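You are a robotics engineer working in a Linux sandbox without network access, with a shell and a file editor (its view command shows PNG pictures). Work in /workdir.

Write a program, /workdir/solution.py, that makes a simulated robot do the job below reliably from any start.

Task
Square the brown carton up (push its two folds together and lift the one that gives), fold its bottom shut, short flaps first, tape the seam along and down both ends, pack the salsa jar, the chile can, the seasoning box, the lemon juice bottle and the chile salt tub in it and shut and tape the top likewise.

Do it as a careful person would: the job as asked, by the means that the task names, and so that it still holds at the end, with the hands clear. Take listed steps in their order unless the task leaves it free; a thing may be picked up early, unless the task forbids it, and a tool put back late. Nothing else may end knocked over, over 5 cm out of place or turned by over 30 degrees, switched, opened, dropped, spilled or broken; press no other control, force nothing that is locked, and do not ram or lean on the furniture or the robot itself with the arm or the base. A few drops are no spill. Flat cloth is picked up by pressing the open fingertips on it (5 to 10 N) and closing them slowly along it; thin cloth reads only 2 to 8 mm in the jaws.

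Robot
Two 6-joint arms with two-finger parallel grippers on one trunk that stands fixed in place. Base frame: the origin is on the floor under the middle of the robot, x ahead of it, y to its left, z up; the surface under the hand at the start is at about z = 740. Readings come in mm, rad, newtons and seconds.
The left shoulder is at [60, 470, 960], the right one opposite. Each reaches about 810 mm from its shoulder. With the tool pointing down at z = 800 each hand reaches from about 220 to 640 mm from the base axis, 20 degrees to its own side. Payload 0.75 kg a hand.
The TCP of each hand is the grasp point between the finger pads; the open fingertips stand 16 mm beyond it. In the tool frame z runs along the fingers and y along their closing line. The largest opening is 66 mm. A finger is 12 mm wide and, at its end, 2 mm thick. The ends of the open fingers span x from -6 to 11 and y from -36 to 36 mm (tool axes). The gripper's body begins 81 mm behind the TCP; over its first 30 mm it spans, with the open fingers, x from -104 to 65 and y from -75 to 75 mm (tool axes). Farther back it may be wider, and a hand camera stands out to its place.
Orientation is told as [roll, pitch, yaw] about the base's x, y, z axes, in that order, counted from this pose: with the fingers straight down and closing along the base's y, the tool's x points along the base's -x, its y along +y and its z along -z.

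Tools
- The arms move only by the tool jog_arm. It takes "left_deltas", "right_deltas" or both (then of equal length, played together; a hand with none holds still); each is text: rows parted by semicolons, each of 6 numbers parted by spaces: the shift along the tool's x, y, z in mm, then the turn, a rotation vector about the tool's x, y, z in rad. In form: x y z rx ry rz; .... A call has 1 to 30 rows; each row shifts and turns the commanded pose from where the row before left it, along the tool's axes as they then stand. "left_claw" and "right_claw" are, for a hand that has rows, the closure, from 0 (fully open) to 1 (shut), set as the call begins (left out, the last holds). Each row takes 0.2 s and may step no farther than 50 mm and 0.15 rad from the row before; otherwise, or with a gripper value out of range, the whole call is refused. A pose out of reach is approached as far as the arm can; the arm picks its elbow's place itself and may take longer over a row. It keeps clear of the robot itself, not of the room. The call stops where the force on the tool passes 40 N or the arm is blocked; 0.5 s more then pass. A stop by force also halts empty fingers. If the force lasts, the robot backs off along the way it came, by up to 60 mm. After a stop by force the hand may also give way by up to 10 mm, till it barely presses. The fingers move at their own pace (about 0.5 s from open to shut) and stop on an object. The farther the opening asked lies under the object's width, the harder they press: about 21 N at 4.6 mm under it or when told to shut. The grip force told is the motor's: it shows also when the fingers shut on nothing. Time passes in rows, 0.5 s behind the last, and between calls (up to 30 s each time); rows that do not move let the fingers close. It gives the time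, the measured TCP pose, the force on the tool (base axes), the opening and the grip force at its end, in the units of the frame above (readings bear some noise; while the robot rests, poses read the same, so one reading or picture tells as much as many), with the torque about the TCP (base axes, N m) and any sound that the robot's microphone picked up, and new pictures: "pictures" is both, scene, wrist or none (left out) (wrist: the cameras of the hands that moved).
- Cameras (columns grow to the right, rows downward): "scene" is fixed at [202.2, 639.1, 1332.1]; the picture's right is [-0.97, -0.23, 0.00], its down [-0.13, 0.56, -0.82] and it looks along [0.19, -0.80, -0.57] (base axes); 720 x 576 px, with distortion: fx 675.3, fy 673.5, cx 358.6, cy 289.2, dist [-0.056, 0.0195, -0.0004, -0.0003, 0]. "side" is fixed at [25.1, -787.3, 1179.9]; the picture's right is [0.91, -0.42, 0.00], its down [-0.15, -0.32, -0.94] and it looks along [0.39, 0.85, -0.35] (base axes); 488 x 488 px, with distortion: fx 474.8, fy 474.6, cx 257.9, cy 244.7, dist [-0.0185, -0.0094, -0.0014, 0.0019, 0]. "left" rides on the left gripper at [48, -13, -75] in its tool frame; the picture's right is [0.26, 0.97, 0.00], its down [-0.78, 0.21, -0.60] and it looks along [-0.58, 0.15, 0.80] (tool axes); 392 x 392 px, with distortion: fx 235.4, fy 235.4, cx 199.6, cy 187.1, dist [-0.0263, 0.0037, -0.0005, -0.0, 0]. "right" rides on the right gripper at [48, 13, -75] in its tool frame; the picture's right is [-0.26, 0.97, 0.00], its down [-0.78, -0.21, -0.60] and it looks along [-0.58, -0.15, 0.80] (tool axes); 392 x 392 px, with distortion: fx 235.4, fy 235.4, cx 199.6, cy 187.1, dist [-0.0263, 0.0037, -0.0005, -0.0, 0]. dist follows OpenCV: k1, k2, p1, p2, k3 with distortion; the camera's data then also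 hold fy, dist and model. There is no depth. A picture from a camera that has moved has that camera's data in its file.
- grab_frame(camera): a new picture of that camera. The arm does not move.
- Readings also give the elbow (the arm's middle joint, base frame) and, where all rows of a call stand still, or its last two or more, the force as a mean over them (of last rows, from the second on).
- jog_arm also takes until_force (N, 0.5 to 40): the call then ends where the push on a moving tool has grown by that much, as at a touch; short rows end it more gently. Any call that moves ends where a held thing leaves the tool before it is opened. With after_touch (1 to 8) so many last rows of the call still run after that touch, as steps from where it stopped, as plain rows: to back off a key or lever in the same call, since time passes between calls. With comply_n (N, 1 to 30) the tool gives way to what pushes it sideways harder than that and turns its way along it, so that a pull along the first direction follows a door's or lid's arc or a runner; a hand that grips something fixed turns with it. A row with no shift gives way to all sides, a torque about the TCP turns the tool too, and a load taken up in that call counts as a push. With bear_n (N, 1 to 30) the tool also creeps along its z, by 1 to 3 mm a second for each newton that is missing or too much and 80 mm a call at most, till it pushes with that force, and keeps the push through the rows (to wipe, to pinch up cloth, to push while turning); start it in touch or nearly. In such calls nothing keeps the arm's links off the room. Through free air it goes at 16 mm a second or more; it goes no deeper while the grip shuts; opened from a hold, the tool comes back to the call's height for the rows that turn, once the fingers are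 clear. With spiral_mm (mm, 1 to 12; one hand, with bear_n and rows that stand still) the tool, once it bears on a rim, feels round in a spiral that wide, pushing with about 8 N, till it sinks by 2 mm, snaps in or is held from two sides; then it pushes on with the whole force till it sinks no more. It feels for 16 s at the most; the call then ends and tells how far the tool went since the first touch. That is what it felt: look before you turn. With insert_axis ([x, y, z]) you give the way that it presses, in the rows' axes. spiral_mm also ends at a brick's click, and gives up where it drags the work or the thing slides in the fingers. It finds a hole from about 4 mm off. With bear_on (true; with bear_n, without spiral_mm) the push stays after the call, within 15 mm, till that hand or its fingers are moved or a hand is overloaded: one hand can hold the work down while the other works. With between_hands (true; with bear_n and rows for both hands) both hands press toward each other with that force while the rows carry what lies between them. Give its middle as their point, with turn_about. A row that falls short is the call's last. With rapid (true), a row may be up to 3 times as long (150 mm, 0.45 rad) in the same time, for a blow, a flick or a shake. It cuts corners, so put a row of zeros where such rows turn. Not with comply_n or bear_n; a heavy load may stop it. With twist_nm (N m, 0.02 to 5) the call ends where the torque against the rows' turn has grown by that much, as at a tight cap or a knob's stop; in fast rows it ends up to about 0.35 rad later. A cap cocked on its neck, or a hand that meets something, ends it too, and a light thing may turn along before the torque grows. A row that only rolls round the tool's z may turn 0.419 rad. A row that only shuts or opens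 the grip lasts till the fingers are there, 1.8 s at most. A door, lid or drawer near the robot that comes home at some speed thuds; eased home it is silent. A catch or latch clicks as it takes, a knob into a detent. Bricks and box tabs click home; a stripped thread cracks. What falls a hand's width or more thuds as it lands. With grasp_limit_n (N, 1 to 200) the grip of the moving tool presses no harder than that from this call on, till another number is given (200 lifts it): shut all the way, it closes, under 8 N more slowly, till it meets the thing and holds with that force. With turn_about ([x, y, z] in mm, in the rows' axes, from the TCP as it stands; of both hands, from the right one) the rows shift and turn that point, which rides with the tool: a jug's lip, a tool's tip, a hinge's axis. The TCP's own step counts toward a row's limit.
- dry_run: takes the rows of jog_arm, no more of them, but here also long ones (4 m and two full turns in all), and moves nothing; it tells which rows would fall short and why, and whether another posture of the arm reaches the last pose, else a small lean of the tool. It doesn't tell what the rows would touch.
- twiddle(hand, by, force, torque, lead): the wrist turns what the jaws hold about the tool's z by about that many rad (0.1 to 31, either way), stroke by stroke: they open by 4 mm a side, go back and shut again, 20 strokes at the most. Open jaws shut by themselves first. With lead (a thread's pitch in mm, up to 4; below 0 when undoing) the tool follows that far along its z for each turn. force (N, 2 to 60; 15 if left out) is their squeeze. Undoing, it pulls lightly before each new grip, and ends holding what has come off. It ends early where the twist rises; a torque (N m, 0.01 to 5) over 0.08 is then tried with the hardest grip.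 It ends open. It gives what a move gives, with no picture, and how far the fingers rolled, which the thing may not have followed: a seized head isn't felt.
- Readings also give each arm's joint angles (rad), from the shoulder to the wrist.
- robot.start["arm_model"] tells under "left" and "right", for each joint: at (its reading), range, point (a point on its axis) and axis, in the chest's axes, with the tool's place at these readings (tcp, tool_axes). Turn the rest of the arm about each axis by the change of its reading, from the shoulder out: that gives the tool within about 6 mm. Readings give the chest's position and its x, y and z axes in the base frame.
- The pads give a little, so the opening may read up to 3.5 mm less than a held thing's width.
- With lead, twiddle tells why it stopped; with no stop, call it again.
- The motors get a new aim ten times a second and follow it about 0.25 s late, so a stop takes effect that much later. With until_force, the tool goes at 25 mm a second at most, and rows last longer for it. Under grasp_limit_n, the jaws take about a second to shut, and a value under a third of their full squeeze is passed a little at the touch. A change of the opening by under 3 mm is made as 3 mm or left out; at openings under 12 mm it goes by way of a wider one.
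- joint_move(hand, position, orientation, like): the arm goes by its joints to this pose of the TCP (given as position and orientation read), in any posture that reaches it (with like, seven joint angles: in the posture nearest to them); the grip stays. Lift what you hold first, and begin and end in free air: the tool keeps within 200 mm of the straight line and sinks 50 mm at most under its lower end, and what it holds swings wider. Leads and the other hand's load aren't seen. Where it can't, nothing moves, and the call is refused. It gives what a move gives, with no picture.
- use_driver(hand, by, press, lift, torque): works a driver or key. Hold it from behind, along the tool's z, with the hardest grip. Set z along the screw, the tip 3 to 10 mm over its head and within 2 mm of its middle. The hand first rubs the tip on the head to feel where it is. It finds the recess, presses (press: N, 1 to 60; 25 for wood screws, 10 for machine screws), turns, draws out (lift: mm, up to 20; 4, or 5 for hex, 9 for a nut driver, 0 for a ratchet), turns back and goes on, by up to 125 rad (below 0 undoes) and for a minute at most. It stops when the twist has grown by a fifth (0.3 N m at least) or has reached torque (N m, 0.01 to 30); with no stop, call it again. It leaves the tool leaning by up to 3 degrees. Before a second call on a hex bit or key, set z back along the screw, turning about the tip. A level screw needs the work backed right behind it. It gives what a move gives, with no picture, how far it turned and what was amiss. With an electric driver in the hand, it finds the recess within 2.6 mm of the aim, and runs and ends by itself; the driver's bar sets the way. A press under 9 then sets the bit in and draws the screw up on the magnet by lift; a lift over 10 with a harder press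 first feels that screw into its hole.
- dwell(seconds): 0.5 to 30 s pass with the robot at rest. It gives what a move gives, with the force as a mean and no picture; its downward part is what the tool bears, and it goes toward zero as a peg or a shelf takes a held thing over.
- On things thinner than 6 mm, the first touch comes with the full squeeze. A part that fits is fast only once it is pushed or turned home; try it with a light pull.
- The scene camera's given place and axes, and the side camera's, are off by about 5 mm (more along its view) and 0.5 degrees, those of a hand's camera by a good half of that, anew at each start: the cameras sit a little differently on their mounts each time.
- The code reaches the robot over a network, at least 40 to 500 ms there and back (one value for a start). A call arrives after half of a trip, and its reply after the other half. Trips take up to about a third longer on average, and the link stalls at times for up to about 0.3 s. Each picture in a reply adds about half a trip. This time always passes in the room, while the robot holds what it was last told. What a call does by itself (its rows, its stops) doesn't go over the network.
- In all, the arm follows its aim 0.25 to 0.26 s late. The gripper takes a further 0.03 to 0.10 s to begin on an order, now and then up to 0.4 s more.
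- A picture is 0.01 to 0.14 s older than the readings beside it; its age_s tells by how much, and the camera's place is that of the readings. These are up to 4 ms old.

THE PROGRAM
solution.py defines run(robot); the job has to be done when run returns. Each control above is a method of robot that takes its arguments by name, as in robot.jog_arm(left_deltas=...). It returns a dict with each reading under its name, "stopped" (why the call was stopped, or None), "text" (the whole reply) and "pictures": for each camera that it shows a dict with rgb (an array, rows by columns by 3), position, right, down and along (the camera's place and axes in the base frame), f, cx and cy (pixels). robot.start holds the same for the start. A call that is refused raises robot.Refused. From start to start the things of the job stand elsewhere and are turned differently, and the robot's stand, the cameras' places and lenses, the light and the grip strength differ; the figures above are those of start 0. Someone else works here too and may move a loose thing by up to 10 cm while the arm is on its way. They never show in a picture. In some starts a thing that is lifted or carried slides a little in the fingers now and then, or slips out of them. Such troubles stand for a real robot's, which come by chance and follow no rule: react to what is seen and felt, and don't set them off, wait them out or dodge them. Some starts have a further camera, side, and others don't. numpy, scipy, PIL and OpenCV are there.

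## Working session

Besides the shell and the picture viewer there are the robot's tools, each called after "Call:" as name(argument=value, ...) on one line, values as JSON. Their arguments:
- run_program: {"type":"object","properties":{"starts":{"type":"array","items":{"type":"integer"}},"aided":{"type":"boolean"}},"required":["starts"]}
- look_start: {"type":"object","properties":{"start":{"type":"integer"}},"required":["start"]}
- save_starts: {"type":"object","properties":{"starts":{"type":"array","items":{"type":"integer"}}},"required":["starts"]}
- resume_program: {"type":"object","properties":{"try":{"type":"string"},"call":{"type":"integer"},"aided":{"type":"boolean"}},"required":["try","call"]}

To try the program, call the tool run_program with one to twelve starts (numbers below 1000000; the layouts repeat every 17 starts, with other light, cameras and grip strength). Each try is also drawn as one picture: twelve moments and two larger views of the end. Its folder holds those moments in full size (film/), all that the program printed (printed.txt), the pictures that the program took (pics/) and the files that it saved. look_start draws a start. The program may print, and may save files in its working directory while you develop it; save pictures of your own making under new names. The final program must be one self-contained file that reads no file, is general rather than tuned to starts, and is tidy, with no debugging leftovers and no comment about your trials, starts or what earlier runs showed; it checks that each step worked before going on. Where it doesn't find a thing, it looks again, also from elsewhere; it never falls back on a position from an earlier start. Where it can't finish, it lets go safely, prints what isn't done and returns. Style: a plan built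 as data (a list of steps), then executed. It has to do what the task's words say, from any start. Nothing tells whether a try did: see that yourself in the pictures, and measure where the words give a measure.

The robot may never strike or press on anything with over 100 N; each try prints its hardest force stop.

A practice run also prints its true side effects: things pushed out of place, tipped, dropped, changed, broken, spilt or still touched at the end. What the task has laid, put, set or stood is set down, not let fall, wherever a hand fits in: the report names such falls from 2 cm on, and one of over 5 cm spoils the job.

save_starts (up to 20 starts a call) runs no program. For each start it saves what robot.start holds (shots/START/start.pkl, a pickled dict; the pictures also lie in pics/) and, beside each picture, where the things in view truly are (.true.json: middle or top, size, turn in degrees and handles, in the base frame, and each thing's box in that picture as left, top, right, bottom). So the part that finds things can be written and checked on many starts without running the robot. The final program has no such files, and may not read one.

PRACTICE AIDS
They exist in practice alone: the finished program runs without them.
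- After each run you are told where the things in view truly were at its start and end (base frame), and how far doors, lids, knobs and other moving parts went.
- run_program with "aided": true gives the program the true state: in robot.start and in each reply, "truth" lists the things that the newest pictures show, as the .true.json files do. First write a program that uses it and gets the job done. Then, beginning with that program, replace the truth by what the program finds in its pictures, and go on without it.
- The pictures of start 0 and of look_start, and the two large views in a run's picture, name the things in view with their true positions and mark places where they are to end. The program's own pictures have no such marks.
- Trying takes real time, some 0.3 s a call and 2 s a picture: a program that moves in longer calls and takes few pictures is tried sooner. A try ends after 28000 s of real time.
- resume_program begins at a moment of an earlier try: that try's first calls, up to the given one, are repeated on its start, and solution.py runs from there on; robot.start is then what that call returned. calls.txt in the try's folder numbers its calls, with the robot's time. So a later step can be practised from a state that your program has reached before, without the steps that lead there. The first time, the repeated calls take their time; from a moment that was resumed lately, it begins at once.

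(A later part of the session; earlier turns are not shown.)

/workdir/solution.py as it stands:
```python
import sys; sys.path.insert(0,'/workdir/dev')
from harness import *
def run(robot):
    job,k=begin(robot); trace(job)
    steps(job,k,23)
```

```bash
cd /workdir && cat dev/full.py && cat dev/harness.py && wc -l src/*.py && ls runs | tail -5 && cat src/z_plan.py
```

```text
import sys; sys.path.insert(0,'/workdir/dev')
from harness import *
def run(robot):
    job,k=begin(robot)
    steps(job,k,retry=True)
"""dev runner: runs PLAN steps, saves the job after each step for resumes, logs truth"""
import sys,types,pickle,glob,time,resource,traceback,os
import numpy as np
resource.setrlimit(resource.RLIMIT_CPU,(900,900))
B=types.ModuleType('built'); sys.modules['built']=B
for _f in sorted(glob.glob('/workdir/src/*.py')): exec(compile(open(_f).read(),_f,'exec'),B.__dict__)
globals().update({k:v for k,v in B.__dict__.items() if not k.startswith('__')})
np.set_printoptions(precision=1,suppress=True,linewidth=220)
f0=lambda a:','.join('%.0f'%x for x in np.ravel(a))
class Proxy:
    def __init__(s,robot): s.robot=robot; s.start=s.last=robot.start; s.Refused=robot.Refused; s.T={}; s.fresh={}; s.log=[]
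    def __getattr__(s,n):
        if n.startswith('__'): raise AttributeError(n)
        def call(**k):
            r=getattr(s.robot,n)(**k); s.last=r if 'time_s' in r else s.last
            if n=='grab_frame': s.fresh={t['name']:t for t in r.get('truth') or []}; s.T.update(s.fresh)
            if r.get('stopped'): print('  STOP',r['time_s'],r['stopped'][:150])
            for l in r.get('text','').split('\n'):
                if ('heard' in l and l.replace('rip','').replace('snap','').strip(' ,')!='heard:') or 'short' in l: print('  ',r['time_s'],l[:150])
            s.log.append((n,k,{a:b for a,b in r.items() if a not in('pictures','text')})); return r
        return call
SEEN=[]; _pic=B.Rig.picture
def _keep(s,camera): p=_pic(s,camera); p.time=s.robot.last['time_s']; p.truth=dict(s.robot.fresh); p.pose=s.calibration.camera(p); SEEN.append(p); return p
B.Rig.picture=_keep
def key(r): return np.r_[r['time_s']/1.5,np.r_[r['left_joint angles'],r['right_joint angles']]/.01]
def save(job,k):
    P=job.rig.robot; job.rig.robot=None
    if type(P.robot).__name__!='Fake':
        pickle.dump((job,k,P.T),open('job_%07.1f.pkl'%P.last['time_s'],'wb')); np.save('job_%07.1f.npy'%P.last['time_s'],key(P.last)); pickle.dump(P.log,open('log.pkl','wb')); pickle.dump(SEEN,open('seen_%07.1f.pkl'%P.last['time_s'],'wb')); SEEN.clear()
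    job.rig.robot=P
B.Picture.__getstate__=lambda s:{k:v for k,v in s.__dict__.items() if k!='tones'}
def _set(s,d):
    s.__dict__.update(d); l=np.log(cv2.GaussianBlur(s.rgb.astype(np.float32),(0,0),0.8)+10); s.tones=np.dstack([l.mean(-1),l[...,0]-l[...,1],l[...,1]-l[...,2]])
B.Picture.__setstate__=_set
def load(run,t=None):
    fs=sorted(glob.glob(f'/workdir/runs/{run}*/job_*.pkl')); f=fs[-1] if t is None else min(fs,key=lambda f:abs(float(f[-11:-4])-t))
    return pickle.load(open(f,'rb'))
B.Arm.adrift=False; B.Arm.cargo=[]; B.Arm.point=np.zeros(3)
def begin(robot):
    P=Proxy(robot)
    if 'job' in vars(robot): job,k,P.T=robot.job
    elif robot.start['time_s']==0: return B.Job(P),0
    else:
        d,f=min((np.abs(np.load(f)-key(robot.start)).max(),f) for f in sorted(glob.glob('/workdir/runs/*/job_*.npy'))[::-1]); print('state',f[14:],'%.1f'%d); assert d<2
        job,k,P.T=pickle.load(open(f[:-3]+'pkl','rb'))
    for t in B.groceries(): g=job.groceries[t.name]; g.grip,g.depth,g.parts,g.squeeze=t.grip,t.depth,t.parts,t.squeeze; job.gun.squeeze=200
    job.rig.robot=P; job.rig.note(robot.start); job.__dict__.setdefault('taped_end',0); return job,k
def truth(job,tag='',cam=None):
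    P=job.rig.robot
    if cam: P.grab_frame(camera=cam)
    T=P.fresh; c=T.get('brown carton'); o=f"{tag} t={P.last['time_s']:.0f} "
    if c: o+=f"C {f0(c['centre'])} y{c['yaw']:.0f} t{c['tilt']} "
    w=[180-t['now'] if 'back' in n else t['now'] for n,t in T.items() if n.endswith('wall')]
    if w: o+='a=%.0f'%w[0]
    o+=''.join(f" {''.join(x[0] for x in n.split()[2:4]).upper()}={t['now']:.0f}" for n,t in sorted(T.items()) if 'flap' in n and abs(t['now'])>2.5 and not('bottom' in n and c and c['centre'][2]<815 and t['now']>85))
    if c and c['centre'][2]>785 and c['centre'][2]<815:
        for n in job.groceries:
            t=T.get(n)
            if t and norm(level(np.array(t['centre'])-c['centre']))<150: o+=f" {n.split()[-1]} {f0(t['centre'])}"+(f" t{t['tilt']}" if t.get('tilt',0)>2 else '')
    for h in getattr(job,'watch',()):
        a=job.arms[h]
        if a.pose[0][2]<1010: o+=f" |{h[0]} tip {f0(a.tip())} d{f0(a.target[0]-a.pose[0])} F{f0(a.force)} g{a.gap:.0f}"
    print(o)
def belief(job):
    c=job.carton
    if c is not None: print('   b',f0(c.plates()[0][0]),'y%.0f'%bearing(c.frame[:,0]),'a=%.0f'%c.angles['walls'],' '.join(f"{''.join(x[0] for x in n.split()).upper()}={a:.0f}" for n,a in sorted(c.angles.items()) if n!='walls' and abs(a)>2.5 and not('bottom' in n and c.frame[2,1]>.5)))
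def where(): return ''.join(l[:150].strip()+' / ' for l in traceback.format_exc().splitlines()[3:] if l.strip().startswith('File') and 'a_math' not in l).replace('File "/workdir/src/','').replace('", line ',':').replace('.py','')
def loud(fn):
    def f(job,*a):
        try: fn(job,*a)
        except Exception: print('  !!',where()); truth(job,'  !!','scene'); belief(job); raise
    return f
_acc=B.Job.accept
def _accept(s,fit):
    ok=_acc(s,fit); P=s.rig.robot
    if type(P.robot).__name__!='Fake' and (not ok or fit.score()<.5): print(f"  fit t={P.last['time_s']:.0f} {fit.score():.2f} n{fit.counts.sum():.0f}",ok)
    return ok
B.Job.accept=_accept
_tp=B.taped
def _taped(job,p): ok=_tp(job,p); ok or print('  not taped'); return ok
B.taped=_taped
def steps(job,k,last=99,retry=False):
    P=job.rig.robot
    for i in range(k,min(last+1,len(B.PLAN))):
        name,fn,*a=B.PLAN[i]; c0=time.process_time(); t0=P.last['time_s']
        try: assert B.perform(job,name,loud(fn),*a) if retry else fn(job,*a) is None
        except Exception: print('FAILED',i,name); print(where(),traceback.format_exc().splitlines()[-1][:130]); save(job,i); truth(job,'','scene'); belief(job); return False
        P.grab_frame(camera='scene'); save(job,i+1); truth(job,f"== {i} ({P.last['time_s']-t0:.0f}s) {P.last['time_s']}"); i in(1,2) or 15<i<21 or belief(job)
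    return True
def trace(job,hands='lr',cam='scene'):
    "truth after every Rig.go"
    go=B.Rig.go; job.watch=[h for h in HANDS if h[0] in hands]
    def g(s,*a,**k):
        r=go(s,*a,**k); truth(job,'  L%d'%[f.lineno for f in traceback.extract_stack() if 'f_rig' not in f.filename][-2],cam); return r
    B.Rig.go=g
def gun_truth(job):
    P=job.rig.robot; g=P.fresh.get('red tape gun')
    if not g or not g.get('handles'): return None
    c=np.array(g['centre']); d=np.array(g['handles'][0])-c; p,R=job.arms['right'].pose
    z=-R[:,0]; e=unit(-d); z=unit(z-e*(z@e)); f=np.cross(z,e); a=np.arctan2(16.9,93.8)
    x=e*np.cos(a)-f*np.sin(a); Rg=np.column_stack([x,np.cross(z,x),z]); return c+Rg@[141.5,-50.5,0],Rg
def gun_st(job,tag,cam='scene'):
    P=job.rig.robot; r=P.grab_frame(camera=cam); G=gun_truth(job); a=job.arms['right']; p,R=a.pose; T=P.T
    from PIL import Image; Image.fromarray(r['pictures'][cam]['rgb']).save(tag+'.png')
    Mt=(np.array(T['brown carton']['centre'])+T['brown carton back wall']['centre'])/2; ut=heading(T['brown carton']['yaw']); ut*=-np.sign(ut[1])
    M,u,v=B.standing(job.carton); o,F=job.gun.hold; d=p+R@(o+F@B.GUN_ROLLER)-M
    s=f"{tag} t={P.last['time_s']:.0f} bel {f0([d@u,d@v,d[2]-55])}"
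    if G: d=G[0]-Mt; s+=f" true {f0([d@ut,d@cross(UP,ut),d[2]-55])} n{np.degrees(np.arctan2(-G[1][2,1],-G[1][2,0])):.0f}"
    s+=f" M {f0(Mt)} y{T['brown carton']['yaw']:.0f} "+' '.join(f"{t['now']:.0f}" for n,t in sorted(T.items()) if 'flap' in n and abs(t['now'])>5 and ('front' in n or 'back' in n))
    job.gerr=(G[0]-Mt)-(p+R@(o+F@B.GUN_ROLLER)-M) if G else np.zeros(3)
    print(s,'d',f0(a.target[0]-p),'F',f0(a.force),'g%.1f'%a.gap,[(n,t.get('centre'),t.get('size')) for n,t in P.fresh.items() if 'tape' in n and 'gun' not in n] or '')
_mg=B.measure_gun
def _measure(job,pics):
    sc=_mg(job,pics)
    if sc<800 or np.abs((job.gun.seat-B.GUN_SEAT)/[14,9,12,3,7,5]).max()>1: print('  gun %.0f'%sc,f0(job.gun.seat))
    return sc
B.measure_gun=_measure
   149 src/a_math.py
    75 src/b_kin.py
    97 src/c_view.py
   142 src/d_carton.py
   174 src/e_fit.py
   299 src/f_rig.py
   125 src/g_things.py
   197 src/h_job.py
   168 src/i_carry.py
    68 src/i_fallen.py
   163 src/j_square.py
   264 src/k_fold.py
   202 src/l_tape.py
    29 src/m_turn.py
   107 src/n_pack.py
    52 src/o_shut.py
    60 src/y_recover.py
    54 src/z_plan.py
  2425 total
115_start16
115_start2
116_start6
116_start8
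117_start5
PLAN = [
    ('find the carton', survey),
    ('find the tape gun and the groceries', find_things),
    ('make room on the table', clear_table),
    ('slide the flat carton into place', straighten),
    ('lift the right fold', start_fold),
    ('push the folds together', push_folds),
    ('square the carton up', square_up),
    ('stand the carton bottom up', stand_up),
    ('fold the short bottom flaps', fold_short_flaps),
    ('start the long bottom flaps', start_long_flaps),
    ('fold the long bottom flaps', fold_long_flaps),
    ('tape half of the bottom', tape_half),
    ('turn the carton round', turn_round),
    ('tape the other half of the bottom', tape_half),
    ('turn the carton over', turn_over),
    ('spread the top flaps', spread_flaps),
    ('pack the salsa jar', pack, 'salsa jar'),
    ('pack the chile can', pack, 'chile can'),
    ('pack the seasoning box', pack, 'seasoning box'),
    ('pack the lemon juice bottle', pack, 'lemon juice bottle'),
    ('pack the chile salt tub', pack, 'chile salt tub'),
    ('fold the short top flaps', fold_short_top_flaps),
    ('fold the far top flap over them', fork_far_flap),
    ('fold the long top flaps', fold_long_flaps),
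    ('tape half of the top', tape_half),
    ('turn the carton round', turn_round),
    ('tape the other half of the top', tape_half),
]


def perform(job, name, action, *arguments):
    """Do one step, taking it up afresh when it goes wrong; tells whether it was done."""
    before = job.carton
    for attempt in range(4):
        try:
            if attempt:
                take_stock(job, before)
            action(job, *arguments)
            return True
        except (Trouble, job.rig.robot.Refused, ValueError) as trouble:
            print(f'Trouble in the step "{name}": {trouble}')
            withdraw(job)
    return False


def run(robot):
    job = Job(robot)
    for number, step in enumerate(PLAN):
        if not perform(job, *step):
            print('Not done:', '; '.join(name for name, *_ in PLAN[number:]))
            return
    withdraw(job)
    print('The carton is packed, shut and taped.')
```

```bash
cd /workdir && cp dev/full.py solution.py
```

```text
(no output)
```

Call:
run_program(starts=[9,10], aided=true)

```text
start 9: the program ran to its end; ended at 1025 s after 598 calls; force stops 0; side effects: none; picture: runs/118_start9/film.png
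truly, at the start (base frame, mm): brown carton middle [385.0, 50.0, 742.0], turned -95.0 degrees; salsa jar middle [518.0, 269.0, 778.0], turned 72.0 degrees; brown carton inside top [338.0, 54.0, 813.0], turned -95.0 degrees; chile can middle [366.0, 253.0, 770.0], turned 158.0 degrees; seasoning box middle [575.0, 174.0, 779.0], turned 48.0 degrees; lemon juice bottle middle [564.0, 2.0, 782.0], turned 40.0 degrees; chile salt tub middle [543.0, -97.0, 781.0], turned 77.0 degrees; brown carton back bottom flap middle [286.0, -82.0, 751.0], turned to 0.0 degrees (shut 90.0, open 0.0); brown carton left wall middle [388.0, 85.0, 748.0], turned to 2.0 degrees (shut 90.0, open 0.0); brown carton left bottom flap middle [304.0, 92.0, 748.0], turned to 0.0 degrees (shut 90.0, open 0.0); brown carton right bottom flap middle [287.0, -117.0, 744.0], turned to -0.0 degrees (shut 90.0, open 0.0); brown carton back wall middle [374.0, -89.0, 751.0], turned to 178.0 degrees (shut 90.0, open 0.0); brown carton right wall middle [372.0, -124.0, 744.0], turned to 2.0 degrees (shut 90.0, open 0.0); brown carton left top flap middle [473.0, 79.0, 748.0], turned to 0.0 degrees (shut 90.0, open 0.0); brown carton front bottom flap middle [297.0, 57.0, 742.0], turned to 0.0 degrees (shut 90.0, open 0.0); brown carton back top flap middle [463.0, -96.0, 751.0], turned to 0.0 degrees (shut 90.0, open 0.0)
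truly, at the end (base frame, mm): brown carton middle [392.0, -5.0, 795.0], turned -92.0 degrees; salsa jar middle [276.0, -50.0, 785.0], turned -71.0 degrees; brown carton inside top [320.0, -2.0, 748.0], turned -92.0 degrees; chile can middle [285.0, 47.0, 777.0], turned -12.0 degrees; seasoning box middle [345.0, -6.0, 782.0], turned 176.0 degrees; lemon juice bottle middle [356.0, -54.0, 789.0], turned -34.0 degrees; chile salt tub middle [363.0, 55.0, 788.0], turned -5.0 degrees; brown carton left top flap middle [323.0, 68.0, 844.0], turned to 90.0 degrees (shut 90.0, open 0.0); brown carton back top flap middle [284.0, -3.0, 848.0], turned to 90.3 degrees (shut 90.0, open 0.0); brown carton front top flap middle [356.0, -4.0, 848.0], turned to 90.3 degrees (shut 90.0, open 0.0); brown carton right top flap middle [316.0, -74.0, 844.0], turned to 90.0 degrees (shut 90.0, open 0.0); brown carton right wall middle [315.0, -110.0, 795.0], turned to 88.9 degrees (shut 90.0, open 0.0); brown carton left wall middle [324.0, 103.0, 795.0], turned to 88.9 degrees (shut 90.0, open 0.0); brown carton back wall middle [248.0, -1.0, 795.0], turned to 91.1 degrees (shut 90.0, open 0.0); red tape gun middle [414.0, -279.0, 769.0], turned 4.0 degrees; brown carton left bottom flap middle [323.0, 68.0, 745.0], turned to 89.7 degrees (shut 90.0, open 0.0)
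truly, parts that move: brown carton back bottom flap turns from 90 (shut) to 0 (open) degrees: 0 at the start, -15.4 to 90.3 on the way, 90 at the end; brown carton left wall turns from 90 (shut) to 0 (open) degrees: 2 at the start, 2 to 135 on the way, 88.9 at the end; brown carton left bottom flap turns from 90 (shut) to 0 (open) degrees: 0 at the start, 0 to 161.5 on the way, 89.7 at the end; brown carton right bottom flap turns from 90 (shut) to 0 (open) degrees: -0 at the start, -0 to 157.8 on the way, 89.7 at the end; brown carton back wall turns from 90 (shut) to 0 (open) degrees: 178 at the start, 45 to 178 on the way, 91.1 at the end; brown carton right wall turns from 90 (shut) to 0 (open) degrees: 2 at the start, 2 to 135 on the way, 88.9 at the end; brown carton left top flap turns from 90 (shut) to 0 (open) degrees: 0 at the start, -46.8 to 93.9 on the way, 90 at the end; brown carton front bottom flap turns from 90 (shut) to 0 (open) degrees: 0 at the start, -0.1 to 90.3 on the way, 90 at the end
316.2 t=316 C 238,4,864 y-92 t90 a=89 BB=45 FB=45 LB=87 RB=87
   b 233,5,864 y-92 a=88 BB=45 FB=45 LB=84 RB=82
  gun 621 -8,3,12,2,2,3
== 11 (88s) 404.5 t=404 C 240,6,864 y-90 t90 a=89 BB=90 FB=90 LB=90 RB=90
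   b 235,8,864 y-90 a=88 BB=90 FB=90 LB=91 RB=91
== 12 (37s) 441.9 t=442 C 390,-6,864 y89 t90 a=89 BB=90 FB=90 LB=90 RB=90
   b 385,-5,864 y89 a=88 BB=90 FB=90 LB=91 RB=91
  gun 512 -10,4,11,2,1,4
== 13 (89s) 530.6 t=531 C 392,-5,864 y89 t90 a=89 BB=90 FB=90 LB=90 RB=90
   b 385,-6,864 y90 a=88 BB=90 FB=90 LB=91 RB=91
== 14 (28s) 558.5 t=558 C 245,0,795 y88 t90 a=89
   b 239,-1,797 y88 a=88 FT=3
== 15 (14s) 572.5 t=572 C 245,1,795 y88 t90 a=89 LT=-47 RT=-49
   b 239,0,797 y88 a=88 FT=3 LT=-46 RT=-48
== 16 (32s) 604.0 t=604 C 245,1,795 y88 t90 a=89 LT=-47 RT=-49 jar 360,47,785
== 17 (34s) 638.4 t=638 C 245,1,795 y88 t90 a=89 LT=-47 RT=-49 jar 360,47,785 can 351,-51,777
== 18 (34s) 671.9 t=672 C 245,1,795 y88 t90 a=89 LT=-47 RT=-49 jar 360,47,785 can 351,-51,777 box 291,3,783
== 19 (43s) 714.9 t=715 C 245,1,795 y88 t90 a=89 LT=-47 RT=-49 jar 360,47,785 can 351,-51,777 box 291,3,783 bottle 280,51,789
== 20 (37s) 752.0 t=752 C 245,1,795 y88 t90 a=89 LT=-47 RT=-49 jar 360,47,785 can 351,-51,777 box 291,3,783 bottle 280,51,789 tub 273,-59,788
== 21 (14s) 766.4 t=766 C 245,1,795 y88 t90 a=89 LT=37 RT=33 jar 360,47,785 can 351,-51,777 box 291,2,783 bottle 280,50,789 tub 273,-59,788
   b 237,-2,797 y88 a=88 FT=3 LT=39 RT=31
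== 22 (29s) 795.5 t=796 C 232,1,795 y90 t90 a=89 BT=43 LT=85 RT=87 jar 346,51,785 can 341,-47,777 box 279,4,783 bottle 266,52,789 tub 263,-58,788
   b 227,0,797 y90 a=88 BT=43 FT=16 LT=84 RT=85
== 23 (16s) 811.9 t=812 C 232,1,795 y90 t90 a=89 BT=48 FT=44 LT=87 RT=87 jar 346,51,785 can 341,-47,777 box 279,4,783 bottle 266,52,789 tub 263,-58,788
   b 224,0,797 y90 a=88 BT=47 FT=46 LT=84 RT=85
  gun 835 -11,2,10,1,4,3
== 24 (88s) 899.4 t=899 C 232,2,795 y90 t90 a=89 BT=90 FT=90 LT=90 RT=90 jar 345,52,785 can 341,-45,777 box 279,5,782 bottle 265,53,789 tub 263,-57,788
   b 226,-1,797 y91 a=88 BT=90 FT=90 LT=91 RT=91
== 25 (37s) 936.0 t=936 C 391,-4,795 y-92 t90 a=89 BT=90 FT=90 LT=90 RT=90 jar 275,-49,785 can 285,48,777 box 344,-5,782 bottle 356,-53,789 tub 362,56,788
   b 386,1,797 y-92 a=88 BT=90 FT=90 LT=91 RT=91
  gun 765 -11,3,10,2,3,4
== 26 (88s) 1024.1 t=1024 C 392,-5,795 y-92 t90 a=89 BT=90 FT=90 LT=90 RT=90 jar 276,-50,785 can 285,47,777 box 345,-6,782 bottle 356,-54,789 tub 363,55,788
   b 385,-4,797 y-93 a=88 BT=90 FT=90 LT=91 RT=91

start 10: the program ran to its end; ended at 143 s after 121 calls; force stops 0; side effects: none; picture: runs/118_start10/film.png
truly, at the start (base frame, mm): brown carton middle [283.0, -6.0, 742.0], turned -103.0 degrees; salsa jar middle [244.0, 268.0, 778.0], turned -118.0 degrees; brown carton inside top [238.0, 5.0, 813.0], turned -103.0 degrees; chile can middle [374.0, 220.0, 770.0], turned -20.0 degrees; seasoning box middle [500.0, 177.0, 779.0], turned 56.0 degrees; lemon juice bottle middle [463.0, -61.0, 782.0], turned -45.0 degrees; chile salt tub middle [539.0, 11.0, 781.0], turned -51.0 degrees; brown carton back top flap middle [338.0, -162.0, 751.0], turned to 0.0 degrees (shut 90.0, open 0.0); brown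 carton back wall middle [251.0, -142.0, 751.0], turned to 178.0 degrees (shut 90.0, open 0.0); brown carton right top flap middle [326.0, -196.0, 744.0], turned to -0.0 degrees (shut 90.0, open 0.0); brown carton front top flap middle [370.0, -26.0, 742.0], turned to 0.0 degrees (shut 90.0, open 0.0); brown carton right wall middle [243.0, -176.0, 744.0], turned to 2.0 degrees (shut 90.0, open 0.0); brown carton left top flap middle [374.0, 9.0, 748.0], turned to 0.0 degrees (shut 90.0, open 0.0); brown carton left wall middle [291.0, 28.0, 748.0], turned to 2.0 degrees (shut 90.0, open 0.0); brown carton back bottom flap middle [165.0, -122.0, 751.0], turned to 0.0 degrees (shut 90.0, open 0.0); red tape gun middle [356.0, -333.0, 769.0], turned 5.0 degrees
truly, at the end (base frame, mm): brown carton middle [283.0, -6.0, 742.0], turned -103.0 degrees; salsa jar middle [244.0, 268.0, 778.0], turned -118.0 degrees; brown carton inside top [238.0, 5.0, 813.0], turned -103.0 degrees; chile can middle [374.0, 220.0, 770.0], turned -20.0 degrees; seasoning box middle [500.0, 177.0, 779.0], turned 56.0 degrees; lemon juice bottle middle [463.0, -61.0, 782.0], turned -45.0 degrees; chile salt tub middle [539.0, 11.0, 781.0], turned -51.0 degrees; red tape gun middle [356.0, -333.0, 769.0], turned 5.0 degrees; brown carton right top flap middle [326.0, -196.0, 744.0], turned to -0.0 degrees (shut 90.0, open 0.0); brown carton right wall middle [243.0, -176.0, 744.0], turned to 2.0 degrees (shut 90.0, open 0.0); brown carton back top flap middle [338.0, -162.0, 751.0], turned to 0.0 degrees (shut 90.0, open 0.0); brown carton back wall middle [251.0, -142.0, 751.0], turned to 178.0 degrees (shut 90.0, open 0.0); brown carton back bottom flap middle [165.0, -122.0, 751.0], turned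 to 0.0 degrees (shut 90.0, open 0.0); white pit collar middle [441.0, 480.0, 749.0], turned -90.0 degrees; bamboo stake middle [592.0, 420.0, 852.0], turned -90.0 degrees; press lever middle [399.0, -563.0, 751.0], turned -90.0 degrees
truly, parts that move: brown carton back top flap turns from 90 (shut) to 0 (open) degrees: 0 at the start, 0 to 0 on the way, 0 at the end; brown carton back wall turns from 90 (shut) to 0 (open) degrees: 178 at the start, 178 to 178 on the way, 178 at the end; brown carton right top flap turns from 90 (shut) to 0 (open) degrees: -0 at the start, -0 to -0 on the way, -0 at the end; brown carton front top flap turns from 90 (shut) to 0 (open) degrees: 0 at the start, 0 to 0 on the way, 0 at the end; brown carton right wall turns from 90 (shut) to 0 (open) degrees: 2 at the start, 2 to 2 on the way, 2 at the end; brown carton left top flap turns from 90 (shut) to 0 (open) degrees: 0 at the start, 0 to 0 on the way, 0 at the end; brown carton left wall turns from 90 (shut) to 0 (open) degrees: 2 at the start, 2 to 2 on the way, 2 at the end; brown carton back bottom flap turns from 90 (shut) to 0 (open) degrees: 0 at the start, 0 to 0 on the way, 0 at the end
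   25.0 right hand out of reach, approached as far as the arm can: row 7 (row 7: the arm would meet the robot's body; short by 5.0 mm and 0.017 rad)
  !! t=25 C 283,-6,742 y-103 t0 a=2
Trouble in the step "find the carton": it found no way there; nothing moved
   26.1 right hand out of reach, approached as far as the arm can: row 1 (row 1: the arm would meet the robot's body; short by 13.0 mm and 0.017 rad)
   60.2 right hand out of reach, approached as far as the arm can: row 7 (row 7: the arm would meet the robot's body; short by 6.0 mm and 0.035 rad)
  !! t=60 C 283,-6,742 y-103 t0 a=2
Trouble in the step "find the carton": it found no way there; nothing moved
   96.7 right hand out of reach, approached as far as the arm can: row 7 (row 7: the arm would meet the robot's body; short by 5.0 mm and 0.017 rad)
  !! t=97 C 283,-6,742 y-103 t0 a=2
Trouble in the step "find the carton": it found no way there; nothing moved
   98.2 right hand out of reach, approached as far as the arm can: row 3 (row 3: the arm would meet the robot's body; short by 12.0 mm and 0.017 rad)
   132.1 right hand out of reach, approached as far as the arm can: row 7 (row 7: the arm would meet the robot's body; short by 6.0 mm and 0.035 rad)
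  !! t=132 C 283,-6,742 y-103 t0 a=2
Trouble in the step "find the carton": it found no way there; nothing moved
   133.3 right hand out of reach, approached as far as the arm can: row 2 (row 2: the arm would meet the robot's body; short by 5.0 mm and 0.0 rad)
FAILED 0 find the carton
 AssertionError
 t=142 C 283,-6,742 y-103 t0 a=2
```

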